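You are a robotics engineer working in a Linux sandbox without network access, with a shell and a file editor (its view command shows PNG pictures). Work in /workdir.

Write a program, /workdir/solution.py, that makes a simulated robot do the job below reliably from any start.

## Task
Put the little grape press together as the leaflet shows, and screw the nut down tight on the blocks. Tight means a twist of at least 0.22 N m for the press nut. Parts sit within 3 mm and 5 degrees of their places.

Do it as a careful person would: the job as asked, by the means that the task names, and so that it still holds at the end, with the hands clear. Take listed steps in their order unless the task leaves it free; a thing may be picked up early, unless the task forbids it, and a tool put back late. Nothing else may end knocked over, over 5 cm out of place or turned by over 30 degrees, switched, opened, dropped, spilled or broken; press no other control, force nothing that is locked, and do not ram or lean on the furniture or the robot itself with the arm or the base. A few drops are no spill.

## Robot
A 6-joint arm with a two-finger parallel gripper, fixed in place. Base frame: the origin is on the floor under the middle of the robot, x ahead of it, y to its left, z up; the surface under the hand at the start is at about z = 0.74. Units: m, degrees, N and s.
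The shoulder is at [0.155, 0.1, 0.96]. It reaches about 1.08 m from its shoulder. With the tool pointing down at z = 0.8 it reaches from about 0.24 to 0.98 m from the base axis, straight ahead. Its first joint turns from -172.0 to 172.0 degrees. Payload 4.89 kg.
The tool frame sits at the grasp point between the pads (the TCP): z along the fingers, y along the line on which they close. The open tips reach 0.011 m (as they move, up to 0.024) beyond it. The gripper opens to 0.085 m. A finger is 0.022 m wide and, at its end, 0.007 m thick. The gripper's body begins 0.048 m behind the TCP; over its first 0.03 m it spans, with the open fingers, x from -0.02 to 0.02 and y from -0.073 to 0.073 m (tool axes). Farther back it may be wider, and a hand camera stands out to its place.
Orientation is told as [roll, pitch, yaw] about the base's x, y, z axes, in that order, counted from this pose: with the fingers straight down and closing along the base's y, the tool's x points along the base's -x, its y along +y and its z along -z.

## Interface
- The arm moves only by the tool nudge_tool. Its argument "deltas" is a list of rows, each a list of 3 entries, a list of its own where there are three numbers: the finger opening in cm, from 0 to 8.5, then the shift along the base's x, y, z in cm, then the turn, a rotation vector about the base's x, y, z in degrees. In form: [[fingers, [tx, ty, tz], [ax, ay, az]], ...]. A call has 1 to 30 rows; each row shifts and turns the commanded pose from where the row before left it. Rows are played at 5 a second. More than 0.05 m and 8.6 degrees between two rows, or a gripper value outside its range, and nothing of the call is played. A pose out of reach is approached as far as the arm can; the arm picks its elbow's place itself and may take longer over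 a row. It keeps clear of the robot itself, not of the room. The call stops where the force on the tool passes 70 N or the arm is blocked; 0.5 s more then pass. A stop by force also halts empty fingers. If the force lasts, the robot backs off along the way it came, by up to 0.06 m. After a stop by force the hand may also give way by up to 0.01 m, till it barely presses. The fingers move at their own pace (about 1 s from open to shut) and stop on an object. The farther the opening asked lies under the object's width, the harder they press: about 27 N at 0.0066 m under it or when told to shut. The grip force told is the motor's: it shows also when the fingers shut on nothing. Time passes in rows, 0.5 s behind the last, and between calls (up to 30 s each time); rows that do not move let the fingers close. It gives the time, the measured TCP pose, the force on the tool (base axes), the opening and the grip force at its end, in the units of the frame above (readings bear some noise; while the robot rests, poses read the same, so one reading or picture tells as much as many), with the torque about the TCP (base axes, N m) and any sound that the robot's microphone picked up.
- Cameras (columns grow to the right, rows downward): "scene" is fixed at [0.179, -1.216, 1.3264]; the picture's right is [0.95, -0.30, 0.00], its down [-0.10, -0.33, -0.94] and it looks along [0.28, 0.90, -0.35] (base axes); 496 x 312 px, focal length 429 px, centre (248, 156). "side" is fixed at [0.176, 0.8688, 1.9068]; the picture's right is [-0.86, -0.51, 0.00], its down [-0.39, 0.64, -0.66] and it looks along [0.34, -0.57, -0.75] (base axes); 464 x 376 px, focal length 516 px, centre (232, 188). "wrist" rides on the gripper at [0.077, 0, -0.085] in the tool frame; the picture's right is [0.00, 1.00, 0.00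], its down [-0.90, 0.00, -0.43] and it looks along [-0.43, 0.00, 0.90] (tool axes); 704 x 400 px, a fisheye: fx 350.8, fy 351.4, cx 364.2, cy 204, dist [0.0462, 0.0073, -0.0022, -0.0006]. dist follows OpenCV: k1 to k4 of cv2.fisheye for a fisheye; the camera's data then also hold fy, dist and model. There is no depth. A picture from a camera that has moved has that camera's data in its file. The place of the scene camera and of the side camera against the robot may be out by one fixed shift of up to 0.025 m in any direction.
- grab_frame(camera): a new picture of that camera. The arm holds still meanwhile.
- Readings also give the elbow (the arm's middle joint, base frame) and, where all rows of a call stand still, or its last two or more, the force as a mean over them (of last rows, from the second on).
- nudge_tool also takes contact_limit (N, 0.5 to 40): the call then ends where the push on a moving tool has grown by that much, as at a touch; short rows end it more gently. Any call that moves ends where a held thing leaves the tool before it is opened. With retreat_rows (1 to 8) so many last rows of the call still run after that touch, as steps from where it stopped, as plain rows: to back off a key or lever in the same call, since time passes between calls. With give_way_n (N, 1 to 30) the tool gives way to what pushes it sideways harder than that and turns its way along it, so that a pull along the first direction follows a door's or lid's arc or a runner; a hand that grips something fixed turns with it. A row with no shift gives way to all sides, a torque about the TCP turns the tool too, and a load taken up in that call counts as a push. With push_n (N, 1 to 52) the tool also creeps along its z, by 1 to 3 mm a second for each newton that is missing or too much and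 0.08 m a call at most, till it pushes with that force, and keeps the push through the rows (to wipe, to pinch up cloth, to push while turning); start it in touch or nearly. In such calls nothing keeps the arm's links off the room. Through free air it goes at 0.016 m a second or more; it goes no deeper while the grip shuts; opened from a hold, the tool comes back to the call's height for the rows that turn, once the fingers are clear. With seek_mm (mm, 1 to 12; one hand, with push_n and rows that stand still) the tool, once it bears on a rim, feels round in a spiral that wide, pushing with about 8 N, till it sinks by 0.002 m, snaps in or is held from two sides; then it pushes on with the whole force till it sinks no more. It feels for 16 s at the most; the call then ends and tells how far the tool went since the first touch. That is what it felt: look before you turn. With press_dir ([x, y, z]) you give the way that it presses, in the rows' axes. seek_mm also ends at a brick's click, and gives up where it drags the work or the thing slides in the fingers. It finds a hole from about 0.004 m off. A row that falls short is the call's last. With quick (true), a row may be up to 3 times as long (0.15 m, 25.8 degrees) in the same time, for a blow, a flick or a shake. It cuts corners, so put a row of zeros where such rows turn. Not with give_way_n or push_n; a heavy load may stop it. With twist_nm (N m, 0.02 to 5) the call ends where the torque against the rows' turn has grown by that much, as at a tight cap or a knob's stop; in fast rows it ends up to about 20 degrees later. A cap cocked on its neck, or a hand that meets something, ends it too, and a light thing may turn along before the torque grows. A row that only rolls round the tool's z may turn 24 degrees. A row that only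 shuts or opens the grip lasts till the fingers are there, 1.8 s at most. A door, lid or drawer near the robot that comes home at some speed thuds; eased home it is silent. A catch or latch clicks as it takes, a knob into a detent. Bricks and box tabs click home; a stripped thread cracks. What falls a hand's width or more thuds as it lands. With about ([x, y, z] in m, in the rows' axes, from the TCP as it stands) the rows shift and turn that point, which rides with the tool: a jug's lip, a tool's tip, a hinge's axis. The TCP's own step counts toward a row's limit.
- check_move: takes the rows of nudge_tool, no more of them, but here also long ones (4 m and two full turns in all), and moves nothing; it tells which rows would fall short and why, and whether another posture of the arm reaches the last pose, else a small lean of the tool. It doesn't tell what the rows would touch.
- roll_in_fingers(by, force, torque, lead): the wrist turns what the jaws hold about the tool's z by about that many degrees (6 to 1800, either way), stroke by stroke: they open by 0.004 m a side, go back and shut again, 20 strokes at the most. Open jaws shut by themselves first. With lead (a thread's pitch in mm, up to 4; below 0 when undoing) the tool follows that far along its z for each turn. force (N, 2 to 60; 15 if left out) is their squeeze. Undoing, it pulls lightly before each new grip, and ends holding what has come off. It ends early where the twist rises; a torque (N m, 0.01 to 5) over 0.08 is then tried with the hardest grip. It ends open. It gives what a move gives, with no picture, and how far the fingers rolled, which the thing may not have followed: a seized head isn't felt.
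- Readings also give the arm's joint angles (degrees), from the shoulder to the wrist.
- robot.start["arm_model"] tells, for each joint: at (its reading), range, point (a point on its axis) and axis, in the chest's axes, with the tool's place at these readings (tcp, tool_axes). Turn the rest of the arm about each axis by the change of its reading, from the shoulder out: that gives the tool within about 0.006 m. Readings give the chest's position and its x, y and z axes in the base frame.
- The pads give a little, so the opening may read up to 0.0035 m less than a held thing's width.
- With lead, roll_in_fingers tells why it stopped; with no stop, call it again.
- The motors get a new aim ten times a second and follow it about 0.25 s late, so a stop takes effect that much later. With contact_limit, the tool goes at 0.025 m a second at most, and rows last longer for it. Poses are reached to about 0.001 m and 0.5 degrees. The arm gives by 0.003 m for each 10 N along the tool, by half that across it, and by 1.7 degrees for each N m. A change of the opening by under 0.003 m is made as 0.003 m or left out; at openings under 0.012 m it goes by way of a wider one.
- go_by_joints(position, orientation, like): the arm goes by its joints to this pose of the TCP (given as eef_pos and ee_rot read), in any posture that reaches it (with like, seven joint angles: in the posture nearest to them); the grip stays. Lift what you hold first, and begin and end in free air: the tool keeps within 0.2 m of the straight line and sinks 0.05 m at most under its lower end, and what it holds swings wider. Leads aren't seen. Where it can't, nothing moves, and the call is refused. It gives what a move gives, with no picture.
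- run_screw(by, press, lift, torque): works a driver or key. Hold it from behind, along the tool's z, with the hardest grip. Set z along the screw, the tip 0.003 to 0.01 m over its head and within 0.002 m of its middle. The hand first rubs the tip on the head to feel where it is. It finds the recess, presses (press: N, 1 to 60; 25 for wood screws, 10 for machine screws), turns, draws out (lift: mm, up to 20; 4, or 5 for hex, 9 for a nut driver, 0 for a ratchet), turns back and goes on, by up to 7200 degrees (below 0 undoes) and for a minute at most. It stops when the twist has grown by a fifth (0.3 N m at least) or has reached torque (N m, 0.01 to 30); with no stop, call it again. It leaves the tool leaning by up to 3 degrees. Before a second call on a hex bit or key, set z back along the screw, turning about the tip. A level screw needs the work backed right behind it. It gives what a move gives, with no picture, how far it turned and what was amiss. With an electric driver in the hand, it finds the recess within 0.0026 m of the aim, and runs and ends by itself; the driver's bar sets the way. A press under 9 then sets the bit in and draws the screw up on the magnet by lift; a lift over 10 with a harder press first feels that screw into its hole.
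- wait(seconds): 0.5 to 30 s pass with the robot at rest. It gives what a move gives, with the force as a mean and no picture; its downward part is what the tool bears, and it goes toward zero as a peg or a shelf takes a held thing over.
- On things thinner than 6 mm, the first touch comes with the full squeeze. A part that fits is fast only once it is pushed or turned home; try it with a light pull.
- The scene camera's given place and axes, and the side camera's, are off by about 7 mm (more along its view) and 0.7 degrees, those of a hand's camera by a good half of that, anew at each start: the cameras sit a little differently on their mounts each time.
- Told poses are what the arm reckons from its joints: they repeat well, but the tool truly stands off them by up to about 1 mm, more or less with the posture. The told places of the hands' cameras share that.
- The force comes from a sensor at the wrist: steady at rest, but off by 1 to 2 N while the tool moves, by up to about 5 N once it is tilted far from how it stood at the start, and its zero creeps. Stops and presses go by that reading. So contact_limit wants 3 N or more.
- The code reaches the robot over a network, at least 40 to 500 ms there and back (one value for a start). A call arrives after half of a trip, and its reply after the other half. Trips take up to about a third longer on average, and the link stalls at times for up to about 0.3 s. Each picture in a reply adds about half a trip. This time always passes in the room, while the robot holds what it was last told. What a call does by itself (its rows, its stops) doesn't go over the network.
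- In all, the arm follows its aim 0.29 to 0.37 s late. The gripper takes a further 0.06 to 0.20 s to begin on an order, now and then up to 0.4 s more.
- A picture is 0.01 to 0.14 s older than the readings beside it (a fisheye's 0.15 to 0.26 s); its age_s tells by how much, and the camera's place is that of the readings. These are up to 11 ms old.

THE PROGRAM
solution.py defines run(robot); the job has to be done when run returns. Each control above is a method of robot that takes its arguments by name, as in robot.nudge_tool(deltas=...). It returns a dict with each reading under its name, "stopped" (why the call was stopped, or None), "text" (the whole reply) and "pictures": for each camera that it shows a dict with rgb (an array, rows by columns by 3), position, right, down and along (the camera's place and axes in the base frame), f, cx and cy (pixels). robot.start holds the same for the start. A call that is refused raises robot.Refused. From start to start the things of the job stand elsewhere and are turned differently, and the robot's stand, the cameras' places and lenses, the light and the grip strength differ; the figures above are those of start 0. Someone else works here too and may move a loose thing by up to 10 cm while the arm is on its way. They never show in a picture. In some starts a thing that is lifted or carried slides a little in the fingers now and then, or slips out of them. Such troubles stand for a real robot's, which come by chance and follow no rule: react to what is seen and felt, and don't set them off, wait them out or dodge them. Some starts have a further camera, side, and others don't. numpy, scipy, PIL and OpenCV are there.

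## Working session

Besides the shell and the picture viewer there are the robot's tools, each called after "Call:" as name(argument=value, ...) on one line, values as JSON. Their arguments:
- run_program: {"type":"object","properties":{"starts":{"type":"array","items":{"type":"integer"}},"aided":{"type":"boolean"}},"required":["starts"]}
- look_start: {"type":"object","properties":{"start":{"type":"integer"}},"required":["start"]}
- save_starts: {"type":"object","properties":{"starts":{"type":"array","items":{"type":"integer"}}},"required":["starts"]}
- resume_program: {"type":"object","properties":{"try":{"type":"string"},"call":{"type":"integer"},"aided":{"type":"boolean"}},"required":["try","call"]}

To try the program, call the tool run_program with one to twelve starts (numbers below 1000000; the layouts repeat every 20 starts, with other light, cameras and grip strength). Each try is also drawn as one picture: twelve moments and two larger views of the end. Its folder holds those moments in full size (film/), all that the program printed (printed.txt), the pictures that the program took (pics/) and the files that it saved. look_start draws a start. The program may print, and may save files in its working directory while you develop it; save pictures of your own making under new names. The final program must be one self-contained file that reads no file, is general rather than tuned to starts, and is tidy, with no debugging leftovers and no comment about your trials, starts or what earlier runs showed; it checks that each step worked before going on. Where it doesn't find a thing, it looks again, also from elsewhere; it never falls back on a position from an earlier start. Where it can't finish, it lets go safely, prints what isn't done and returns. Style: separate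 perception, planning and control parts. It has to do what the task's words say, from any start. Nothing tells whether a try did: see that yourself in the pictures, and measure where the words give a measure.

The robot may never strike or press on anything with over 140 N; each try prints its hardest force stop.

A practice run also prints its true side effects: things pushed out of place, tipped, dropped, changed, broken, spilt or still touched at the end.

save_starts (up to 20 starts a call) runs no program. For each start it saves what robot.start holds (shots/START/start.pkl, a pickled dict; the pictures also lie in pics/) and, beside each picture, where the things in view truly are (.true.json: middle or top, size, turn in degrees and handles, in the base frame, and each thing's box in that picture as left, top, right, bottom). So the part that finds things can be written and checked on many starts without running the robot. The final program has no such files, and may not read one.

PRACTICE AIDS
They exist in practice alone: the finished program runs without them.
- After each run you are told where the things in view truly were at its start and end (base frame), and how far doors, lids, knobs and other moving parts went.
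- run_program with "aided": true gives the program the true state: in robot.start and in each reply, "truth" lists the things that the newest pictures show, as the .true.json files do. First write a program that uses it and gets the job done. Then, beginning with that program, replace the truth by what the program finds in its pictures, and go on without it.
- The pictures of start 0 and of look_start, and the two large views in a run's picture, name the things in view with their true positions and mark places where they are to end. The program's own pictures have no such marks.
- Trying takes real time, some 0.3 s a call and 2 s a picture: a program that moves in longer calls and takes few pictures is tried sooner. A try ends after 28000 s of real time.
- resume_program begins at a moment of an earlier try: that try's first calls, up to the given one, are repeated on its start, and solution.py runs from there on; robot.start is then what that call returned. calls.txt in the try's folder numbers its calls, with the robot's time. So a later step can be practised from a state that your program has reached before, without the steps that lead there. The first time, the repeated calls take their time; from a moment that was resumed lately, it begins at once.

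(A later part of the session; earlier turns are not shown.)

```bash
cd /workdir && cat src/c_perception.py
```

```text
# ======================================================================================
# Perception
# ======================================================================================

def ramp(values, low, high):
    return np.clip((values - low) / (high - low), 0.0, 1.0)


def sample(image, pixels, interpolation=cv2.INTER_LINEAR):
    """Look up an image at an array of pixels; outside it reads zero."""
    flat = pixels.reshape(-1, 2).astype(np.float32)
    grid = np.resize(flat, (-(-len(flat) // 1024), 1024, 2))
    values = cv2.remap(image, grid, None, interpolation).reshape(-1, *image.shape[2:])
    return values[:len(flat)].reshape(*pixels.shape[:-1], *image.shape[2:])


class Optics:
    """What is learnt about a camera: how it really sits on its mount, and its colour cast."""

    def __init__(self):
        self.offset, self.grey = np.eye(4), np.zeros(2, np.float32)


class View:
    """One picture. For the wrist camera, the opening tells where the fingers hide it."""

    def __init__(self, picture, optics, opening=None):
        axes = np.array([picture[name] for name in ("right", "down", "along")]).T
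        self.told = shift(*picture["position"])
        self.told[:3, :3] = Rotation.from_matrix(axes).as_matrix()
        self.picture, self.optics, self.opening = picture, optics, opening
        self.focal = np.array([picture["f"], picture.get("fy", picture["f"])])
        self.centre = np.array([picture["cx"], picture["cy"]])
        self.distortion = np.array(picture["dist"]) if picture.get("model") == "fisheye" else None
        self.rgb = np.asarray(picture["rgb"])
        self.size = np.array(self.rgb.shape[1::-1])

    @property
    def pose(self):
        return self.told @ self.optics.offset

    @property
    def eye(self):
        return self.pose[:3, 3]

    @property
    def tool(self):
        return self.told @ inverse(CAMERA_ON_TOOL)

    @property
    def hand(self):
        return [] if self.opening is None else [hand_at(self.tool, self.opening)]

    def _bend(self, angle):
        if self.distortion is None:
            return np.tan(np.minimum(angle, 1.4))
        return angle * np.polyval([*self.distortion[::-1], 1.0], np.minimum(angle, 1.4) ** 2)

    def project(self, points, pose=None):
        local = apply(inverse(self.pose if pose is None else pose), points)
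        aside = np.hypot(local[..., 0], local[..., 1]) + 1e-12
        return local[..., :2] * (self._bend(np.arctan2(aside, local[..., 2])) / aside)[..., None] * self.focal + self.centre

    def rays(self, pixels):
        flat = (pixels - self.centre) / self.focal
        aside, table = np.linalg.norm(flat, axis=-1) + 1e-12, np.linspace(0, 1.4, 600)
        angle = np.interp(aside, self._bend(table), table)
        local = np.concatenate([flat * (np.sin(angle) / aside)[..., None], np.cos(angle)[..., None]], -1)
        return local @ self.pose[:3, :3].T

    def shows(self, pixels, margin=2.0):
        return np.all((pixels > margin) & (pixels < self.size - 1 - margin), axis=-1)

    def image(self):
        return cv2.GaussianBlur(self.rgb.astype(np.float32), (0, 0), 0.6)

    def clear(self):
        """One where the hand hides nothing, zero elsewhere."""
        columns, rows = np.meshgrid(*(np.arange(1.5, size, 4) for size in self.size))
        rays = self.rays(np.stack([columns, rows], -1).reshape(-1, 2))
        free = np.isinf(cast(self.hand, self.eye, rays, mm(2))[0]).reshape(rows.shape)
        return cv2.resize(free.astype(np.float32), tuple(self.size))

    @property
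    def chroma(self):
        """The logarithms of red over green and of green over blue."""
        levels = np.log(cv2.GaussianBlur(self.image, (0, 0), 0.6) + 6.0)
        return levels[..., :2] - levels[..., 1:]

    @functools.lru_cache(maxsize=64)
    def _likeness(self, colour, grey):
        redness, yellowness = np.moveaxis(self.chroma - grey, -1, 0)
        reddish = ramp(redness - 1.6 * yellowness, -0.1, 0.15)
        if colour == RED:
            likeness = reddish * ramp(redness, 0.15, 0.35)
        else:
            warmth = (yellowness + 0.5 * redness) * (0.85 + 0.35 * ramp(self.image[..., 0], 130, 220))
            likeness = (1 - reddish) * ramp(warmth, 0.15, 0.31) * ramp(redness, -0.03, 0.05)
        return ((2 * likeness - 1) * self.clear).astype(np.float32)

    def likeness(self, colour):
        """From -1 to 1, how much each pixel has that colour; zero where the hand is."""
        return self._likeness(colour, tuple(self.optics.grey))

    @functools.lru_cache(maxsize=32)
    def edge_field(self, blur):
        """How strongly edges run each way: the two traceless parts of the structure tensor."""
        across, down = (cv2.Sobel(self.image, cv2.CV_32F, *order, scale=0.125) for order in ((1, 0), (0, 1)))
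        xx, yy, xy = (across * across).sum(2), (down * down).sum(2), (across * down).sum(2)
        return cv2.GaussianBlur(np.dstack([xx - yy, 2 * xy]) / (xx + yy + 60.0)[..., None], (0, 0), blur)


# ---- Finding things by their colour and outline ----------------------------------------

def square_grid(centre, half, step, z):
    line = np.arange(-half, half + 1) * step
    x, y = np.meshgrid(centre[0] + line, centre[1] + line)
    return np.stack([x, y, np.full(x.shape, z)], -1)


def mosaic(views, images, grid):
    """Blend one image of each view on a level grid, favouring the views from straight above."""
    total, weights = 0.0, 1e-9
    for view, image in zip(views, images):
        pixels = view.project(grid)
        weight = sample(view.clear, pixels) * unit(view.eye - grid)[..., 2] ** 6
        total, weights = total + weight * sample(image, pixels), weights + weight
    return (total / weights).astype(np.float32)


def learn_grey(views, centre):
    """Take the colour cast from the bare table, which is most of what lies round the press."""
    grid = square_grid(centre, 30, 0.01, centre[2]).reshape(-1, 3)
    grid = grid[np.linalg.norm(grid - centre, axis=1) > 0.14]
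    found = [sample(view.chroma, view.project(grid))[sample(view.clear, view.project(grid)) > 0.9] for view in views]
    found = np.vstack(found)
    grey = np.percentile(found, 35, axis=0)
    for _ in range(5):
        grey = found[np.linalg.norm(found - grey, axis=1) < 0.06].mean(0)
    views[0].optics.grey = grey.astype(np.float32)


def reddest_spot(view, base, level):
    """Where, within the arm's reach, a view shows the largest red thing; None if there is none."""
    grid = square_grid(base, 100, 0.01, level)
    redness = ndimage.gaussian_filter(np.maximum(sample(view.likeness(RED), view.project(grid)), 0), 6)
    redness *= np.abs(np.linalg.norm(grid[..., :2] - base, axis=-1) - 0.65) < 0.35
    return grid.reshape(-1, 3)[redness.argmax()] if redness.max() > 0.3 else None


def find_leaflet(views, centre, facing):
    """The leaflet, from the white bar that its lower margin makes on the table; it faces the robot."""
    step, half = mm(4), 62
    grid = square_grid(centre, 190, step, centre[2])
    brightness = [view.image.min(2) / np.median(view.image.min(2)[view.clear > 0.9]) for view in views]
    picture = mosaic(views, brightness, grid)
    picture = np.clip(picture / np.percentile(picture[np.linalg.norm(grid - centre, axis=-1) < 0.25], 80), 0.92, 1.5)
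    best = (0.03, None)
    for yaw in facing - 90 + np.arange(-70, 71, 2):
        x, y = np.moveaxis(apply(turn("z", -yaw), square_grid((0, 0), half, step, 0))[..., :2] / MM, -1, 0)
        zones = [(abs(x) < 210) & (y > 2) & (y < 16), (abs(x) < 210) & (y < -2) & (y > -20),
                 (abs(x - 232) < 10) & (abs(y - 8) < 12), (abs(x + 232) < 10) & (abs(y - 8) < 12)]
        inside, *round_it = (cv2.filter2D(picture, -1, (zone / zone.sum()).astype(np.float32)) for zone in zones)
        score = (np.mean(round_it, 0) + np.max(round_it, 0)) / -2 + inside
        score[np.linalg.norm(grid - centre, axis=-1) > 0.5] = 0
        if score.max() > best[0]:
            best = score.max(), Thing(LEAFLET, upright(*grid.reshape(-1, 3)[score.argmax()], yaw))
    return best[1]


def cell_size(shape):
    return mm(2.0) if shape.ball[1] < mm(90) else mm(3.0)


def outline_kernel(shape, pose, eye):
    """The shape's outline on the level through its middle: positive inside, negative on a band round it."""
    step, middle = cell_size(shape), apply(pose, shape.ball[0])
    half = int(1.3 * shape.ball[1] / step) + 5

    def shadow(points):
        points = apply(pose, points)
        points = eye + (points - eye) * ((middle[2] - eye[2]) / (points[:, 2] - eye[2]))[:, None]
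        cells = np.clip(np.round((points[:, :2] - middle[:2]) / step).astype(int) + half, 0, 2 * half)
        mask = np.zeros((2 * half + 1, 2 * half + 1), np.uint8)
        mask[cells[:, 1], cells[:, 0]] = 1
        return cv2.morphologyEx(mask, cv2.MORPH_CLOSE, np.ones((3, 3), np.uint8))

    inside, whole = shadow(shape.skin(step, shape.colour)), shadow(shape.skin(step))
    band = cv2.dilate(whole, cv2.getStructuringElement(cv2.MORPH_ELLIPSE, (9, 9))) - whole
    return (inside / inside.sum() - band / band.sum()).astype(np.float32) / 2


def best_views(views, point, radius, count):
    """The views that show the surroundings of a point whole, near and from above."""
    ring = point + radius * np.array([(0, 0, 0), (1, 0, 0), (-1, 0, 0), (0, 1, 0), (0, -1, 0)])
    ranked = []
    for view in views:
        sight, shown = view.eye - point, sample(view.clear, view.project(ring)).mean()
        if shown > 0.7:
            ranked.append((shown ** 4 * unit(sight)[2] ** 2 / np.linalg.norm(sight), len(ranked), view))
    return [view for *_, view in sorted(ranked, reverse=True)[:count]]


def turned_on_spot(thing, degrees):
    return about(thing.middle, turn("z", degrees)) @ thing.pose


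def match_outline(views, guess, spread, turns=range(0, 360, 10)):
    """Shift and turn a thing on the table till its outline fits best; gives it with its score, 1 at most."""
    shape, step = guess.shape, cell_size(guess.shape)
    views, slack = best_views(views, guess.middle, 0.6 * shape.ball[1], 3), int(spread / step)
    best, flats = (guess, 0.0), None
    for degrees in turns if views else ():
        pose = turned_on_spot(guess, degrees)
        kernels = [outline_kernel(shape, pose, view.eye) for view in views]
        if flats is None:
            grid = square_grid(guess.middle, len(kernels[0]) // 2 + slack, step, guess.middle[2])
            flats = [sample(view.likeness(shape.colour), view.project(grid)) for view in views]
        scores = np.mean([cv2.matchTemplate(flat, kernel, cv2.TM_CCORR) for flat, kernel in zip(flats, kernels)], 0)
        if scores.max() > best[1]:
            row, column = np.array(np.unravel_index(scores.argmax(), scores.shape)) - slack
            best = Thing(shape, shift(column * step, row * step) @ pose), float(scores.max())
    return best


def find_outlines(views, model, centre, radius, count, known=()):
    """The likeliest free places, within a radius, for things that rest like the model: (thing, score) pairs."""
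    shape, step = model.shape, cell_size(model.shape)
    grid = square_grid(centre, int((radius + shape.ball[1]) / step), step, model.middle[2])
    above = model.middle + (0, 0, 1.0)
    kernel = np.mean([outline_kernel(shape, turned_on_spot(model, angle), above) for angle in range(0, 360, 30)], 0)
    picture = mosaic(views, [(view.likeness(shape.colour) + 1) * view.clear for view in views], grid)
    promise = cv2.filter2D(picture, -1, kernel) * (np.linalg.norm(grid[..., :2] - centre[:2], axis=-1) < radius)
    peaks = (promise == ndimage.maximum_filter(promise, int(mm(36) / step))) & (promise > 0.1)
    guesses = (Thing(shape, shift(*(spot - model.middle)) @ model.pose) for spot in grid[peaks][np.argsort(-promise[peaks])])
    guesses = (guess for guess in guesses if not any(thing.distance([guess.middle])[0] < mm(12) for thing in known))
    return [match_outline(views, guess, mm(24)) for guess in itertools.islice(guesses, count)]


def overlap(first, second):
    """Whether one thing reaches well into the other."""
    if np.linalg.norm(first.middle - second.middle) > first.shape.ball[1] + second.shape.ball[1]:
        return False
    return second.distance(first.skin(mm(6))).min() < mm(-3.5)


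def pick_distinct(matches, wanted, known, least=0.55):
    """The best matches that do not share a place, as many of each shape as are wanted."""
    found = []
    for thing, score in sorted(matches, key=lambda match: -match[1]):
        missing = wanted.count(thing.shape) > sum(other.shape is thing.shape for other in found)
        if score > least and missing and not any(overlap(thing, other) for other in found + known):
            found.append(thing)
    return found


# ---- Measuring a thing by its edges -----------------------------------------------------

def freedom(x=0.0, y=0.0, z=0.0, roll=0.0, pitch=0.0, yaw=0.0):
    """How far a pose may be off along and about the axes of a frame, given in mm and degrees."""
    return np.concatenate([np.array([x, y, z]) * MM, np.radians([roll, pitch, yaw])]) + 1e-7


def displaced(thing, frame, step):
    return Thing(thing.shape, frame @ twist(step) @ inverse(frame) @ thing.pose)


BESIDE = 2.5  # pixels from an edge at which the colour on either side of it is read


def edges_in_view(view, thing, others, margin):
    """The thing's edge points that the view shows.

    Gives them in its frame and as pixels, their normals in the picture, and which of their sides are its wood.
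    """
    local, tangents = thing.shape.edges(apply(inverse(thing.pose), view.eye))
    points, tangents = apply(thing.pose, local), tangents @ thing.pose[:3, :3].T
    pixels, rays = view.project(points), unit(points - view.eye)
    distance = np.linalg.norm(points - view.eye, axis=1)
    shown = view.shows(pixels, margin + 2) & (np.linalg.norm(np.cross(rays, tangents), axis=1) > 0.25)
    shown &= cast([thing], view.eye, rays, mm(-0.5))[0] > distance
    shown &= cast(others, view.eye, rays, mm(-0.2))[0] > distance - mm(1)
    shown &= cast(view.hand, view.eye, rays, mm(0.5))[0] > distance
    along = unit(view.project(points + 1e-4 * tangents) - pixels)[shown]
    pixels, normals = pixels[shown], np.stack([-along[:, 1], along[:, 0]], 1)
    wooden = [cast([thing], view.eye, view.rays(pixels + way * BESIDE * normals))[1] == WOOD for way in (-1, 1)]
    return local[shown], pixels, normals, wooden


def plausibility(view, pixels, normals, wooden):
    """Near 1 where edges have wood on the sides where they should, and small elsewhere; points go along axis -2."""
    weight = np.ones(pixels.shape[:-1])
    for way, side in zip((-1, 1), wooden):
        if side.any():
            likeness = sample(view.likeness(WOOD), pixels + way * BESIDE * normals)
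            weight = np.minimum(weight, np.where(side, 0.15 + 0.85 * ramp(likeness, -0.9, 0.0), 1.0))
    return weight


def match_edges(view, thing, others, reach):
    """Look across each shown edge point, up to so many pixels, for the edge in the picture."""
    local, pixels, normals, wooden = edges_in_view(view, thing, others, reach)
    if not len(local):
        return local, pixels, normals, 0
    offsets = np.arange(-reach - 1, reach + 1.01, 0.5)
    across = pixels + offsets[:, None, None] * normals
    along = np.stack([normals[:, 1], -normals[:, 0]], 1)
    profile = np.mean([sample(view.image, across + aside * along, cv2.INTER_CUBIC) for aside in (-1.5, 0, 1.5)], 0)
    slope = np.linalg.norm(profile[2:] - profile[:-2], axis=2)
    before, here, after, offsets = slope[:-2], slope[1:-1], slope[2:], offsets[2:-2]
    strength = here * plausibility(view, across[2:-2], normals, wooden) ** 2
    merit = ((here > before) & (here >= after) & (strength > 4)) * np.sqrt(strength)
    merit *= np.exp(-(offsets / reach) ** 2)[:, None]
    found = np.flatnonzero(merit.max(0) > 0)
    peak = merit[:, found].argmax(0)
    before, here, after = before[peak, found], here[peak, found], after[peak, found]
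    offset = offsets[peak] + 0.25 * (before - after) / (before - 2 * here + after - 1e-9)
    return local[found], pixels[found] + offset[:, None] * normals[found], normals[found], len(local)


def least_misfit(misfit, spread, start, tolerance, worth):
    """Robust Gauss-Newton steps on a misfit in pixels, held near zero by each unknown's spread.

    Neighbouring points share their errors, so all of them count for no more than `worth` points.
    """
    step = start.copy()
    for _ in range(3):
        residual = misfit(step)
        slopes = np.stack([(misfit(step + 1e-6 * axis) - residual) / 1e-6 if free > 1e-6 else 0 * residual
                           for axis, free in zip(np.eye(len(step)), spread)], 1)
        weighted = slopes.T / (1 + (residual / tolerance) ** 2) ** 1.5 * min(1.0, worth / max(len(residual), 1))
        step -= np.linalg.solve(weighted @ slopes + np.diag(spread ** -2.0), weighted @ residual + step / spread ** 2)
    return step


def edge_merit(view, poses, edges, blur):
    """For each of many poses, how well the edge points lie on edges of the picture: 1 at most."""
    local, _, normals, wooden = edges
    some = slice(None, None, len(local) // 250 + 1)
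    pixels, (x, y) = view.project(apply_each(poses, local[some])), normals[some].T
    field = sample(view.edge_field(blur), pixels)
    along = field[..., 0] * (x * x - y * y) + field[..., 1] * 2 * x * y
    return (along * plausibility(view, pixels, normals[some], [side[some] for side in wooden])).mean(1)


def lock_on(views, thing, others, frame, spread, tries):
    """Try many poses, ever closer round the best few, for the one whose edges lie best on those in the pictures."""
    shown = [(view, edges_in_view(view, thing, others, 0)) for view in views]
    shown = [(view, edges) for view, edges in shown if len(edges[0]) > 10]
    random, best = np.random.default_rng(0), np.zeros((8, 6))
    for narrowing, blur in ((1.0, 2.4), (0.35, 1.6), (0.12, 1.1), (0.05, 0.8)):
        steps = best[:, None] + narrowing * spread * random.normal(size=(len(best), tries // len(best), 6))
        steps[:, 0] = best
        poses = frame @ twist(steps.reshape(-1, 6)) @ inverse(frame) @ thing.pose
        merit = sum(edge_merit(view, poses, edges, blur) for view, edges in shown) / max(len(shown), 1)
        merit = (merit - 0.002 * ((steps.reshape(-1, 6) / spread) ** 2).sum(1)).reshape(len(best), -1)
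        best = steps[np.arange(len(best)), merit.argmax(1)]
    return best[merit.max(1).argmax()]


def measure(views, thing, others, spread, frame=None, tries=400):
    """Fit a thing's edges to the pictures, with the freedom given in a frame (else level, at its middle).

    Gives the thing as fitted and the share of its shown edge points that have an edge under them.
    """
    frame = upright(*thing.middle, yaw_of(thing.pose)) if frame is None else frame
    step = lock_on(views, thing, others, frame, spread, tries) if tries else np.zeros(6)
    for reach in (4, 3, 2, 2):
        matches = [match_edges(view, displaced(thing, frame, step), others, reach) for view in views]

        def misfit(step):
            pose = displaced(thing, frame, step).pose
            return np.concatenate([((view.project(apply(pose, local)) - pixels) * normals).sum(1)
                                   for view, (local, pixels, normals, _) in zip(views, matches)])

        step = least_misfit(misfit, spread, step, reach / 5, 150 * len(views))
    support = np.sum(np.abs(misfit(step)) < 0.8) / max(sum(match[3] for match in matches), 30)
    return displaced(thing, frame, step), float(support)


def find_press(view, spot):
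    """The press near a spot, or None. Its slots give its turn but for ninths, and its rib tells which."""
    matches = find_outlines([view], Thing(PRESS, shift(0, 0, spot[2])), spot, 0.2, 2)
    press, score = max(matches, key=lambda match: match[1], default=(None, 0.0))
    if score < 0.6:
        return None
    press = measure([view], press, [], freedom(2.5, 2.5, 4, yaw=14))[0]
    ninths = (Thing(PRESS, press.pose @ turn("z", angle)) for angle in range(0, 360, 40))
    press, support = max((measure([view], ninth, [], freedom(1, 1, 2, yaw=1), tries=0) for ninth in ninths),
                         key=lambda fit: fit[1])
    return press if support > 0.5 else None


def adjust_camera(views, press, seen, pads=None):
    """Fit the camera's offset and the press's pose to the edges of the things as seen in each view."""
    optics, frame = views[0].optics, press.pose
    spread = np.concatenate([freedom(20, 20, 5, 0, 0, 10), freedom(4, 4, 4, 0.5, 0.5, 0.5)])
    step = np.concatenate([np.zeros(6), untwist(optics.offset)])
    for reach in (3, 2):
        matches = [match_edges(view, thing, [], reach) for view, thing in zip(views, seen)]

        def misfit(step):
            pose, offset = displaced(press, frame, step[:6]).pose, twist(step[6:])
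            return np.concatenate([
                ((view.project(apply(view.tool if thing.shape is pads else pose, local), view.told @ offset) - pixels)
                 * normals).sum(1) for view, thing, (local, pixels, normals, _) in zip(views, seen, matches)])

        for tolerance in (8.0, 2.0, 0.5):
            step = least_misfit(misfit, spread, step, tolerance, 500 * len(views))
        optics.offset, fitted = twist(step[6:]), displaced(press, frame, step[:6])
        seen = [Thing(pads, view.tool) if thing.shape is pads else fitted for view, thing in zip(views, seen)]
    return fitted, float(np.sum(np.abs(misfit(step)) < 0.8) / max(sum(match[3] for match in matches), 30))


def calibrate(views, others, press):
    """Find how the camera sits on the hand, from close views of the press and from the fingers in all views.

    Gives the press and the share of the edges that fit.
    """
    seen = [measure([view], match_outline([view], press, mm(15), [0])[0], [], freedom(2, 2, 4, 0, 0, 3))[0]
            for view in views]
    press = adjust_camera(views, press, seen)[0]
    blurred = View(dict(views[0].picture, rgb=np.mean([view.rgb for view in views + others], 0)), views[0].optics)
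    pads = Thing(make_pads(np.mean([view.opening for view in views + others])), blurred.tool)
    pads = measure([blurred], pads, [], freedom(2, 2, 3, 0.5, 0.5, 0.5), blurred.tool)[0]
    return adjust_camera(views + [blurred] * 2, press, [press] * len(views) + [pads] * 2, pads.shape)


def colour_agreement(view, thing, others):
    """How well the thing's colour fills its outline and ends there: 1 at best, None if it is not in view."""
    outline = view.project(thing.skin(mm(6)))
    low, high = np.maximum(outline.min(0) - 14, 0), np.minimum(outline.max(0) + 14, view.size - 1)
    pixels = np.stack(np.meshgrid(np.arange(low[0], high[0], 2), np.arange(low[1], high[1], 2)), -1).reshape(-1, 2)
    if len(pixels) < 50:
        return None
    rays = view.rays(pixels)
    depth, colour = cast([thing], view.eye, rays, mm(-1))
    rest = cast(others + view.hand, view.eye, rays, mm(1.5))[0]
    inside = (depth < rest) & (colour == thing.shape.colour)
    band = np.isinf(cast([thing], view.eye, rays, mm(1))[0]) & np.isfinite(cast([thing], view.eye, rays, mm(7))[0])
    band &= np.isinf(rest)
    if inside.sum() < 25:
        return None
    likeness = sample(view.likeness(thing.shape.colour), pixels)
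    return float(likeness[inside].mean() - (likeness[band].mean() if band.sum() > 25 else -1.0)) / 2


def measure_hold(view, part, others, width, slack):
    """Measure a part between the fingers, where it can only slide and swivel.

    It is taken to lie within the slack of where it was, unless it fits clearly better farther off.
    """
    tips = view.tool @ shift(0, 0, tip_reach(width))
    play = freedom(0, 0.5, 0, 1.5, 0, 0.5) if part.shape is HOOP else freedom(0, 0.15, 0, 0.1, 0, 0.2)
    steady = measure([view], part, others, slack + play, tips, 0 if slack[0] < mm(0.5) else 400)
    slid = max((measure([view], part, others, size * freedom(2, 0, 4, pitch=4) + play, tips, 2400) for size in (1, 3)),
               key=lambda fit: fit[1])
    return slid if slid[1] > steady[1] + 0.1 else steady


# ---- Finding a part that may lie any way, on anything ----------------------------------

class Evidence:
    """Cells round a spot: positive where the views agree on something unknown of a colour, negative where not."""

    STEP = mm(3)

    def __init__(self, views, colour, known, centre, radius):
        half = int(radius / self.STEP)
        cells = np.stack([square_grid(centre, half, self.STEP, centre[2] + z) for z in np.arange(-0.5, 72) * self.STEP])
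        self.corner, self.cells = cells[0, 0, 0], cells
        favour, against = np.zeros((2, *cells.shape[:3]), np.float32)
        for view in views:
            columns, rows = np.meshgrid(*(np.arange(0.5, size, 2) for size in view.size))
            depth, met = cast(known, view.eye, view.rays(np.stack([columns, rows], -1).reshape(-1, 2)), mm(1))
            depth, explained = (cv2.resize(image.reshape(rows.shape).astype(np.float32), tuple(view.size))
                                for image in (np.minimum(depth, 9.0), met == colour))
            likeness = view.likeness(colour)
            seen = sample(np.dstack([np.minimum(likeness, 1 - explained), depth]), view.project(cells))
            vote = seen[..., 0] * (np.linalg.norm(cells - view.eye, axis=-1) < seen[..., 1])
            favour, against = favour + np.maximum(vote, 0), against + np.maximum(-vote, 0)
        self.values = np.clip(favour / len(views) * (1 - np.minimum(against, 1)) - against / 2, -1, 1)
        self.values[0] = -1
        for thing in known:
            self.values[self._index(thing.skin(self.STEP))] = -1
        self.values[-1] = self.values[:, [0, -1]] = self.values[:, :, [0, -1]] = -0.5

    def _index(self, points):
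        index = np.round((points - self.corner) / self.STEP).astype(np.int32)
        return tuple(np.clip(index[..., 2 - axis], 0, size - 1) for axis, size in enumerate(self.values.shape))

    def score(self, shape, poses):
        """For each pose, how well the shape lies in the evidence and how little of it is left round the shape."""
        inside = self.values[self._index(apply_each(poses, shape.layer(mm(-20), mm(-1.5), 160)))]
        outside = self.values[self._index(apply_each(poses, shape.layer(mm(3), mm(8), 120)))]
        return inside.mean(1) - 0.5 * np.maximum(outside, 0).mean(1)

    def candidates(self, shape, count):
        """The best-scoring distinct poses, found by climbing from many random ones."""
        random, tries = np.random.default_rng(0), 24000
        weights = np.maximum(ndimage.uniform_filter(np.maximum(self.values, 0), 3).ravel(), 0).astype(float) ** 2 + 1e-9
        spots = self.cells.reshape(-1, 3)[random.choice(weights.size, tries, p=weights / weights.sum())]
        poses = twist(np.outer(random.uniform(0, 2 * np.pi, tries), (0, 0, 0, 0, 0, 1)))
        poses = poses @ np.array(LIES[shape])[random.integers(len(LIES[shape]), size=tries)]
        poses[::2, :3, :3] = Rotation.random(tries // 2, random_state=0).as_matrix()
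        core = shape.layer(mm(-20), mm(-1.5), 160)
        poses[:, :3, 3] = spots - np.einsum("kij,kj->ki", poses[:, :3, :3], core[random.integers(len(core), size=tries)])
        into, out = shift(*shape.ball[0]), shift(*-shape.ball[0])
        for keep, size in ((400, 1.0), (400, 0.7), (300, 0.5), (200, 0.35), (120, 0.25), (120, 0.15), (120, 0.1)):
            poses = poses[np.argsort(-self.score(shape, poses))[:keep]]
            steps = size * freedom(8, 8, 8, 14, 14, 14) * random.normal(size=(keep, 24, 6))
            steps[:, 0] = 0
            varied = poses[:, None] @ into @ twist(steps.reshape(-1, 6)).reshape(keep, -1, 4, 4) @ out
            poses = varied[np.arange(keep), self.score(shape, varied.reshape(-1, 4, 4)).reshape(keep, -1).argmax(1)]
        scores, found = self.score(shape, poses), []
        for k in np.argsort(-scores):
            skin = apply(poses[k], shape.skin(mm(12)))
            if len(found) < count and scores[k] > 0.02 and all(other.distance(skin).max() > mm(5) for other in found):
                found.append(Thing(shape, poses[k]))
        return found


def locate(views, shape, known, centre, radius):
    """A part of that shape near a spot on the table's level, however it lies, with its support; or (None, 0)."""
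    best = (None, 0.0)
    for guess in Evidence(views, shape.colour, known, centre, radius).candidates(shape, 8):
        thing, support = measure(views, guess, known, freedom(2, 2, 3, 4, 4, 3), tries=640)
        if support > best[1] and not any(overlap(thing, other) for other in known):
            best = thing, support
    return best
```

```bash
cd /workdir && cat src/d_kinematics.py src/e_planning.py src/f_arm.py src/g_task.py
```

```text
# ======================================================================================
# Planning
# ======================================================================================

DOWN = np.diag([-1.0, 1.0, -1.0, 1.0])


def tool_pose(reading):
    pose = shift(*reading["eef_pos"])
    pose[:3, :3] = Rotation.from_euler("xyz", reading["ee_rot"], degrees=True).as_matrix()
    return pose @ DOWN


def lean_and_heading(tool):
    """A tool's orientation as a turn about the vertical followed by a lean (a rotation vector)."""
    axis = np.cross((0, 0, -1.0), tool[:3, 2])
    lean = unit(axis) * np.arctan2(np.linalg.norm(axis), -tool[2, 2])
    return lean, yaw_of(twist([0, 0, 0, *-lean]) @ tool @ DOWN)


class Kinematics:
    """The arm's joints, in the elbow-up posture that it starts in."""

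    # Narrower than the joints' ranges, so that the arm keeps clear of itself and of its stand.
    LIMITS = np.array([(-109, 125), (-40, 100), (14, 152), (20, 220), (20, 160), (-170, 170)])

    def __init__(self, start):
        model = start["arm_model"]
        used = [k for k, axis in enumerate(model["axis"]) if np.any(axis)]
        chest = shift(*start["chest position"])
        chest[:3, :3] = np.array(start["chest axes"]).T
        self.start = np.array(model["at"])[used]
        self.points = apply(chest, np.array(model["point"])[used])
        self.axes = unit(np.array(model["axis"])[used] @ chest[:3, :3].T)
        self.cross = np.array([np.cross(np.eye(3), axis) for axis in self.axes])
        self.home = tool_pose(start)
        self.base = self.points[0, :2]

    def polar(self, point):
        x, y = point[:2] - self.base
        return float(np.hypot(x, y)), float(np.degrees(np.arctan2(y, x)))

    def around(self, radius, azimuth, z):
        return apply(upright(*self.base, z, azimuth), (radius, 0, 0))

    def forward(self, angles):
        """The tool pose at these angles, and how it changes with each of them."""
        change = np.radians(angles - self.start)[:, None, None]
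        turns = np.eye(3) + np.sin(change) * self.cross + (1 - np.cos(change)) * self.cross @ self.cross
        links = np.tile(np.eye(4), (6, 1, 1))
        links[:, :3, :3], links[:, :3, 3] = turns, self.points - np.einsum("kij,kj->ki", turns, self.points)
        chain = np.array(list(itertools.accumulate(links, np.matmul)))
        tool = chain[-1] @ self.home
        axes = np.einsum("kij,kj->ki", chain[:, :3, :3], self.axes)
        points = np.einsum("kij,kj->ki", chain[:, :3, :3], self.points) + chain[:, :3, 3]
        return tool, np.hstack([np.cross(axes, tool[:3, 3] - points), axes]).T

    def solve(self, goal):
        """The joint angles for a tool pose, or None where it is not well within reach."""
        swing = wrap(self.polar(goal[:3, 3])[1] - self.polar(self.home[:3, 3])[1])
        roll = swing - lean_and_heading(goal)[1] + lean_and_heading(self.home)[1]
        angles = self.start + (swing, 0, 0, 0, 0, roll)
        for _ in range(25):
            tool, jacobian = self.forward(angles)
            error = np.concatenate([goal[:3, 3] - tool[:3, 3], untwist(goal @ inverse(tool))[3:]])
            if np.abs(error).max() < 1e-3:
                angles[[0, 5]] = wrap(angles[[0, 5]])
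                within = (self.LIMITS[:, 0] <= angles) & (angles <= self.LIMITS[:, 1])
                return angles if within.all() else None
            step = np.degrees(np.linalg.solve(jacobian.T @ jacobian + 1e-5 * np.eye(6), jacobian.T @ error))
            angles = angles + step / max(1.0, np.abs(step).max() / 25.0)
            angles[2] = max(angles[2], 4.0)
        return None

    def between(self, start, goal, fractions):
        """Tool poses on the straight way between two, rolling the way that the wrist can."""
        (lean, heading), (goal_lean, goal_heading) = lean_and_heading(start), lean_and_heading(goal)
        ends = [self.polar(pose[:3, 3])[1] + self.start[0] - self.polar(self.home[:3, 3])[1] for pose in (start, goal)]
        expected = ends[1] - ends[0] - wrap(ends[1] - goal_heading) + wrap(ends[0] - heading)
        swing = expected + wrap(goal_heading - heading - expected)
        return [shift(*(start[:3, 3] + t * (goal[:3, 3] - start[:3, 3])))
                @ twist([0, 0, 0, *(lean + t * (goal_lean - lean))]) @ turn("z", heading + t * swing) @ DOWN
                for t in fractions]


def looking_at(point, distance, heading, slant):
    """The tool pose that aims the camera at a point, along a heading and slanted from the vertical."""
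    camera = upright(*point, heading) @ turn("y", -slant) @ DOWN @ turn("z", 90) @ shift(0, 0, -distance)
    return camera @ inverse(CAMERA_ON_TOOL)


def raised(pose, height):
    return shift(0, 0, height) @ pose


class Bench:
    """What is known of the things on the table. Fitted parts are kept in the press's frame."""

    def __init__(self):
        self.press = None
        self.fixtures, self.loose, self.fitted = [], [], []

    @property
    def level(self):
        return self.press.pose[2, 3]

    def on_press(self, thing):
        return Thing(thing.shape, self.press.pose @ thing.pose)

    def things(self, without=None):
        fitted = [self.on_press(thing) for thing in self.fitted if thing is not without]
        return [thing for thing in [self.press] + self.fixtures + self.loose if thing is not without] + fitted

    def clearance(self, points, without=None):
        """How far points keep from the table and from all things but one, up to 4 cm."""
        least = min(0.04, points[:, 2].min() - self.level)
        for thing in self.things(without):
            near = points[np.linalg.norm(points - thing.middle, axis=1) < thing.shape.ball[1] + least]
            if len(near):
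                least = min(least, thing.distance(near).min())
        return least


@functools.lru_cache(maxsize=None)
def hand_skin(millimetres, coarse=False):
    """Points over the hand at an opening, closest together on the fingers."""
    return np.vstack([solid.skin(mm(12 if coarse else 3 if solid.high[2] > -0.02 else 7))
                      for solid in make_hand(millimetres).solids])


class Grip:
    """A way to hold a part: where the finger tips are in its frame, and how wide it is there."""

    def __init__(self, tips, width, cost=0.0, spare=mm(24), slack=mm(6)):
        self.tool = tips @ DOWN @ shift(0, 0, -tip_reach(width))
        self.width, self.cost = width, cost
        self.approach, self.release = min(width + spare, WIDEST), width + slack


def bar_grips(y, top, depths):
    """Towards one end and leaning out, so that the hand keeps away from the spindle."""
    return [Grip(shift(end * mm(x), y, top - mm(depth)) @ turn("y", end * lean) @ turn("z", side),
                 2 * BAR_HALF_WIDTH, cost=(x + lean) / 30 + (depths[0] - depth) / 4 + ((side == 0) != (end > 0)))
            for end in (1, -1) for side in (0, 180) for depth in depths
            for x, lean in ((20, 15), (20, 25), (26, 15), (20, 35))]


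GRIPS = {
    BOARD: bar_grips(BAR_OFFSET, BOARD_HEIGHT, (15, 12)),
    BLOCK: bar_grips(0.0, BLOCK_HEIGHT, (22,)),
    STAVE: [Grip(shift(end * mm(x), 0, STAVE_HEIGHT - mm(depth)) @ turn("y", end * lean) @ turn("z", side),
                 2 * STAVE_HALF_THICKNESS, cost=x / 5 + (20 - depth) / 4 + lean / 20, spare=mm(14), slack=mm(4))
            for side in (0, 180) for end in (1, -1)
            for x, depth, lean in ((1, 20, 0), (6, 20, 0), (11, 20, 0), (14, 16, 0), (17, 16, 0))],
    HOOP: [Grip(turn("z", angle) @ shift(0, (HOOP_INNER + HOOP_OUTER) / 2, HOOP_BAND + mm(1.5)) @ turn("z", side),
                HOOP_OUTER - HOOP_INNER) for angle in range(0, 360, 30) for side in (0, 180)],
    NUT: [Grip(shift(0, 0, mm(13)) @ turn("z", side), 2 * NUT_HUB) for side in (0, 180)],
}

# Turns about the vertical after which a part looks the same, or serves as well.
SAME = {BOARD: (0,), BLOCK: (0, 180), STAVE: (0, 180), HOOP: range(0, 360, 30), NUT: range(0, 180, 30)}


class Planner:
    """Chooses grips and routes that the arm reaches and that touch nothing."""

    def __init__(self, kinematics, bench):
        self.kinematics, self.bench = kinematics, bench

    def room(self, tool, openings, without=None):
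        """The hand's least clearance at these openings, on its way straight down to a pose."""
        least = self.bench.clearance(apply(tool, hand_skin(round(openings[0] / MM))), without)
        points = apply(tool, hand_skin(round(openings[-1] / MM)))
        for height in mm(0, 12, 30, 55, 85):
            if least > 0:
                least = min(least, self.bench.clearance(points + (0, 0, height), without))
        return least

    def effort(self, tool, height):
        """A cost for working at a pose and a height above it; None where the arm cannot."""
        joints = [self.kinematics.solve(raised(tool, rise)) for rise in (0.0, height)]
        if any(angles is None for angles in joints):
            return None
        return float(3 * ramp(-joints[1][2], -35, -14) + 3 * ramp(abs(joints[0][5]), 145, 170) + abs(joints[0][5]) / 180)

    def pick_cost(self, part, grip):
        tool = part.pose @ grip.tool
        effort = self.effort(tool, HOVER)
        room = 0.0 if effort is None else self.room(tool, (grip.width, grip.approach), part)
        return effort + 4 * ramp(-room, mm(-9), mm(-2)) if room > mm(2) else None

    def place_cost(self, goal, grip):
        tool = goal @ grip.tool
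        effort = self.effort(tool, mm(110))
        room = 0.0 if effort is None else self.room(tool, (grip.width, grip.release))
        return effort + 4 * ramp(-room, mm(-4), mm(-0.3)) if room > mm(0.3) else None

    def transfer(self, part, goals):
        """The best grip on a part, and the goal to take it to: (cost, grip, goal), or None."""
        best = None
        for grip in sorted(GRIPS[part.shape], key=lambda grip: grip.cost):
            picking = None if best and grip.cost >= best[0] else self.pick_cost(part, grip)
            for goal in goals if picking is not None else ():
                swing = gap(part.pose, goal)[1] / 180
                if not best or grip.cost + picking + swing < best[0]:
                    placing = self.place_cost(goal, grip)
                    if placing is not None and (not best or grip.cost + picking + swing + placing < best[0]):
                        best = grip.cost + picking + swing + placing, grip, goal
        return best

    def _aloft(self, pose, height):
        """The pose lifted to a height, and drawn towards the base as far as reach demands."""
        radius, azimuth = self.kinematics.polar(pose[:3, 3])
        for inward in np.arange(0.0, 0.25, 0.015):
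            lifted = pose.copy()
            lifted[:3, 3] = self.kinematics.around(radius - inward, azimuth, max(height, pose[2, 3]))
            if self.kinematics.solve(lifted) is not None:
                return lifted
        return lifted

    def _round_base(self, start, goal):
        """Way points that keep a long swing away from the base."""
        (radius, azimuth), (goal_radius, goal_azimuth) = (self.kinematics.polar(pose[:3, 3]) for pose in (start, goal))
        count = int(abs(goal_azimuth - azimuth) // 50) + 1
        fractions = np.arange(1, count) / count
        poses = self.kinematics.between(start, goal, fractions)
        for pose, t in zip(poses, fractions):
            pose[:3, 3] = self.kinematics.around(radius + t * (goal_radius - radius),
                                                 azimuth + t * (goal_azimuth - azimuth), pose[2, 3])
        return poses

    def route(self, start, goal, opening, held=None):
        """Way points up, across and down, no higher than is needed to pass over everything."""
        points = hand_skin(round(opening / MM), True)
        if held:
            points = np.vstack([points, apply(held.pose, held.shape.skin(mm(8)))])
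        lowest = min(start[2, 3], goal[2, 3])
        for height in np.arange(lowest, max(lowest, self.bench.level + 0.45) + 0.01, 0.025):
            ends = self._aloft(start, height), self._aloft(goal, height)
            way = [ends[0], *self._round_base(*ends), ends[1]]
            passed = (pose for first, second in itertools.pairwise(way) for pose in self.kinematics.between(
                first, second, np.linspace(0, 1, 2 + int(gap(first, second)[0] / 0.025 + gap(first, second)[1] / 15))))
            if all(self.bench.clearance(apply(pose, points)) > mm(18) for pose in passed):
                break
        return [pose for before, pose in itertools.pairwise([start, *way, goal]) if gap(before, pose) > (1e-4, 0)
                or gap(before, pose)[1] > 0.1]


HOVER = mm(70)


# ======================================================================================
# Control
# ======================================================================================

class Trouble(Exception):
    """A step did not work."""


class Arm:
    """Sends the tool through poses, and keeps track of the pose that was last commanded."""

    def __init__(self, robot):
        self.robot, self.reading = robot, robot.start
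        self.kinematics = Kinematics(robot.start)
        self.optics = Optics()
        self.aim, self.asked_opening = self.tool, WIDEST

    @property
    def tool(self):
        return tool_pose(self.reading)

    @property
    def opening(self):
        return self.reading["gripper_width"]

    def _nudge(self, poses, **options):
        rows, before = [], self.aim
        for pose in poses:
            rows.append([100 * float(self.asked_opening), (100 * (pose[:3, 3] - before[:3, 3])).tolist(),
                         np.degrees(untwist(pose @ inverse(before))[3:]).tolist()])
            before = pose
        self.reading = self.robot.nudge_tool(deltas=rows, **options)
        distance, angle = gap(before, self.tool)
        arrived = not self.reading["stopped"] and distance < mm(3) and angle < 1.5
        self.aim = before @ twist(0.25 * untwist(inverse(before) @ self.tool)) if arrived else self.tool
        return arrived

    def follow(self, poses, **options):
        """Play the poses as rows; tells whether the tool came to the last one."""
        return all(self._nudge(poses[first:first + 30], **options) for first in range(0, len(poses), 30))

    def rows(self, start, goal, pace=mm(40)):
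        """A straight move that begins and ends softly, at most a pace a row."""
        probe = self.kinematics.between(start, goal, np.linspace(0, 1, 9))
        angle = sum(gap(*pair)[1] for pair in itertools.pairwise(probe))
        count = int(np.ceil(1.4 * max(gap(start, goal)[0] / pace, angle / 8.0, 0.5)))
        even = np.arange(1, count + 1) / count
        return self.kinematics.between(start, goal, even - 0.35 * np.sin(2 * np.pi * even) / (2 * np.pi))

    def move(self, *goals, pace=mm(40), settle=0, **options):
        poses = [self.aim]
        for goal in goals:
            poses += self.rows(poses[-1], goal, pace)
        return self.follow(poses[1:] + [poses[-1]] * settle, **options)

    def set_fingers(self, opening):
        self.asked_opening = min(opening, WIDEST)
        self.follow([self.aim])

    def look(self):
        return View(self.robot.grab_frame(camera="wrist")["pictures"]["wrist"], self.optics, self.opening)


TABLE_GUESS = 0.74


class Assembly:
    """Carries out the leaflet's steps."""

    def __init__(self, robot):
        self.robot, self.arm, self.bench = robot, Arm(robot), Bench()
        self.kinematics = self.arm.kinematics
        self.planner = Planner(self.kinematics, self.bench)
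        self.held = None

    # ---- Getting about and looking ----

    def travel(self, goal):
        way = self.planner.route(self.arm.aim, goal, max(self.arm.opening, self.arm.asked_opening), self.held)
        return self.arm.move(*way, settle=1)

    def fly(self, goal):
        """Go to a pose by way of a height that clears anything that may stand on the table."""
        ends = [self.planner._aloft(pose, TABLE_GUESS + 0.36) for pose in (self.arm.aim, goal)]
        return self.arm.move(ends[0], *self.planner._round_base(*ends), ends[1], goal, settle=1)

    def sweep(self, stops):
        views = []
        for radius, azimuth in stops:
            pose = upright(*self.kinematics.around(radius, azimuth, TABLE_GUESS + 0.41), azimuth) @ turn("y", 10) @ DOWN
            if self.kinematics.solve(pose) is not None and self.fly(pose):
                views.append(self.arm.look())
        return views

    def survey(self):
        scene = View(self.robot.start["pictures"]["scene"], Optics())
        spot = reddest_spot(scene, self.kinematics.base, TABLE_GUESS + 0.05)
        spot[2] = TABLE_GUESS
        azimuth = self.kinematics.polar(spot)[1]
        self.fly(looking_at(spot, 0.48, azimuth, 10))
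        first = self.arm.look()
        learn_grey([first], spot)
        press = self.bench.press = find_press(first, spot)
        centre = press.pose[:3, 3]
        azimuth = self.kinematics.polar(centre)[1]
        views = self.sweep([(0.48, azimuth + a) for a in range(-48, 41, 22)] + [(0.72, azimuth + a) for a in range(38, -51, -17)])
        learn_grey(views, centre)
        leaflet = find_leaflet(views, centre, azimuth)
        self.bench.fixtures = [leaflet] if leaflet else []
        close = []
        for distance, heading, slant in ((0.3, 0, 0), (0.33, 0, 45), (0.32, -80, 25), (0.32, 80, 25), (0.32, 150, 25)):
            pose = looking_at(centre + (0, 0, PRESS_RING), distance, azimuth + heading, slant)
            if self.kinematics.solve(pose) is not None and self.bench.clearance(apply(pose, hand_skin(85, True))) > 0.02:
                if self.travel(pose):
                    close.append(self.arm.look())
        press, support = calibrate(close, views, press)
        self.bench.press = press
        note("calibrated", support, press.pose[:3, 3], yaw_of(press.pose), untwist(self.arm.optics.offset))
        views += close
        for wanted in ([FULL_RACK], [HOOP], [NUT], [BLOCK] * 4 + [BOARD] * 2):
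            known = self.bench.things()
            matches = [match for shape in dict.fromkeys(wanted) for match in find_outlines(
                views, Thing(shape, shift(0, 0, self.bench.level)), centre, 0.72, 2 * len(wanted) + 3, known)]
            self.bench.loose += pick_distinct(matches, wanted, known)
        rack = self.bench.loose.pop(0)
        rack, support = measure(best_views(views, rack.middle, 0.1, 3), rack, [], freedom(4, 4, 0.5, yaw=4))
        note("rack", support, rack.pose[:3, 3], yaw_of(rack.pose), [thing.shape.name for thing in self.bench.loose])
        self.bench.fixtures.append(Thing(RACK, rack.pose))
        self.bench.loose += [Thing(STAVE, rack.pose @ place) for place in RACK_PLACES]

    # ---- Picking up ----

    def pick(self, part, grip):
        arm = self.arm
        arm.asked_opening = grip.approach
        self.travel(raised(part.pose @ grip.tool, HOVER))
        view, others = arm.look(), self.bench.things(part)
        seen, support = measure([view], part, others, freedom(3, 3, 0.5, yaw=0 if part.shape is HOOP else 4))
        note("pick", part.shape.name, support, colour_agreement(view, seen, others), err(inverse(part.pose) @ seen.pose))
        part.pose = seen.pose
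        tool = part.pose @ grip.tool
        arm.move(raised(tool, mm(28)), pace=mm(25))
        arm.move(tool, pace=mm(6), contact_limit=10)
        note("  down", err(inverse(tool) @ arm.tool), arm.reading["stopped"])
        arm.set_fingers(0.0)
        self.bench.loose.remove(part)
        tips = shift(0, 0, tip_reach(grip.width))
        slide = untwist(inverse(arm.tool @ tips) @ tool @ tips) * (1, 0, 1, 0, 1, 0)
        self.held = Thing(part.shape, tips @ twist(slide) @ inverse(tips) @ inverse(grip.tool))
        note("  shut", arm.opening, arm.reading["grasp_force"], arm.reading["wrist_force"])
        arm.move(raised(arm.aim, mm(25)), pace=mm(10))

    # ---- Putting in place ----

    def sight(self, grip):
        """Measure the press and the held part in one picture."""
        view = self.arm.look()
        tips = view.tool @ shift(0, 0, tip_reach(grip.width))
        part = Thing(self.held.shape, view.tool @ self.held.pose)
        hoop = part.shape is HOOP
        near, hold = measure([view], part, self.bench.things(), freedom(0.3, 0.1, 0.3, 0.1, 0.2, 0.1) if not hoop else freedom(1, 0.5, 1, 2, 1, 0.5), tips, tries=400*hoop)
        far, loose = measure([view], part, self.bench.things(), freedom(2, 0.1, 3, 0.1, 3, 0.1) if not hoop else freedom(2, 0.7, 2, 4, 4, 2), tips)
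        note("  wide", loose, err(inverse(tips) @ far.pose @ inverse(part.pose) @ tips))
        part = near if hold > loose - 0.15 else far
        self.held = Thing(part.shape, inverse(view.tool) @ part.pose)
        press, support = measure([view], self.bench.press, self.bench.things(self.bench.press) + [part], freedom(1, 1, 0.7, yaw=0.7))
        note("  sight", hold, err(self.held.pose @ grip.tool), support, err(inverse(self.bench.press.pose) @ press.pose))
        self.bench.press = press
        return view

    def place(self, grip, place, entry, aside=0.0):
        arm, bench = self.arm, self.bench

        def tool_at(height, out=0.0):
            return bench.press.pose @ place @ shift(0, out, height) @ inverse(self.held.pose)

        self.travel(tool_at(entry + mm(25), aside))
        self.sight(grip)
        arm.move(tool_at(entry + mm(5)), pace=mm(10), settle=1)
        view = self.sight(grip)
        note("  above", err(inverse(bench.press.pose @ place) @ view.tool @ self.held.pose))
        arm.move(tool_at(mm(-2)), pace=mm(2), contact_limit=5)
        note("  touch", err(inverse(bench.press.pose @ place) @ arm.tool @ self.held.pose), arm.reading["stopped"], arm.reading["wrist_force"])
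        if (inverse(bench.press.pose @ place) @ arm.tool @ self.held.pose)[2, 3] > mm(2):
            arm.follow([arm.aim] * 3, push_n=10, seek_mm=3, press_dir=[0, 0, -1])
            note("  seek", err(inverse(bench.press.pose @ place) @ arm.tool @ self.held.pose), arm.reading["stopped"], arm.reading["wrist_force"], arm.reading["text"].splitlines()[-1])
        view = self.sight(grip)
        note("  seated", err(inverse(bench.press.pose @ place) @ view.tool @ self.held.pose))
        arm.set_fingers(grip.release)
        bench.fitted.append(Thing(self.held.shape, place))
        self.held = None
        arm.move(raised(arm.aim, mm(30)), pace=mm(12))

    def fit(self, shape, places, entry, aside=0.0):
        places = list(places)
        while places:
            goals = {id(goal): (goal, k) for k, place in enumerate(places[:2 if shape is not STAVE else 1]) for angle in SAME[shape]
                     for goal in [self.bench.press.pose @ place @ turn("z", angle)]}
            parts = sorted((part for part in self.bench.loose if part.shape is shape), key=lambda part: self.kinematics.polar(part.middle)[0])
            for part in parts:
                plan = self.planner.transfer(part, [goal for goal, _ in goals.values()])
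                if plan:
                    break
            cost, grip, goal = plan
            places.pop(goals[id(goal)][1])
            note("plan", shape.name, cost, err(grip.tool @ shift(0, 0, tip_reach(grip.width)) @ DOWN))
            place = inverse(self.bench.press.pose) @ goal
            self.pick(part, grip)
            self.place(grip, place, entry, aside)

    def work(self):
        self.survey()
        self.fit(BOARD, [upright(0, 0, PRESS_FLOOR, yaw) for yaw in (0, 180)], mm(20), mm(6))
        self.fit(BLOCK, [upright(x, 0, mm(75), 90) for x in (-BAR_OFFSET, BAR_OFFSET)], mm(6))
        self.fit(BLOCK, [upright(0, y, mm(107)) for y in (-BAR_OFFSET, BAR_OFFSET)], mm(6))
        self.fit(STAVE, [SLOTS[k] @ shift(0, 0, PRESS_FLOOR) for k in (3, 6, 1, 8, 2, 7, 4, 5, 0)], mm(20))
        self.fit(HOOP, [shift(0, 0, STACK_TOP - HOOP_BAND)], HOOP_BAND)


def run(robot):
    Assembly(robot).work()
```

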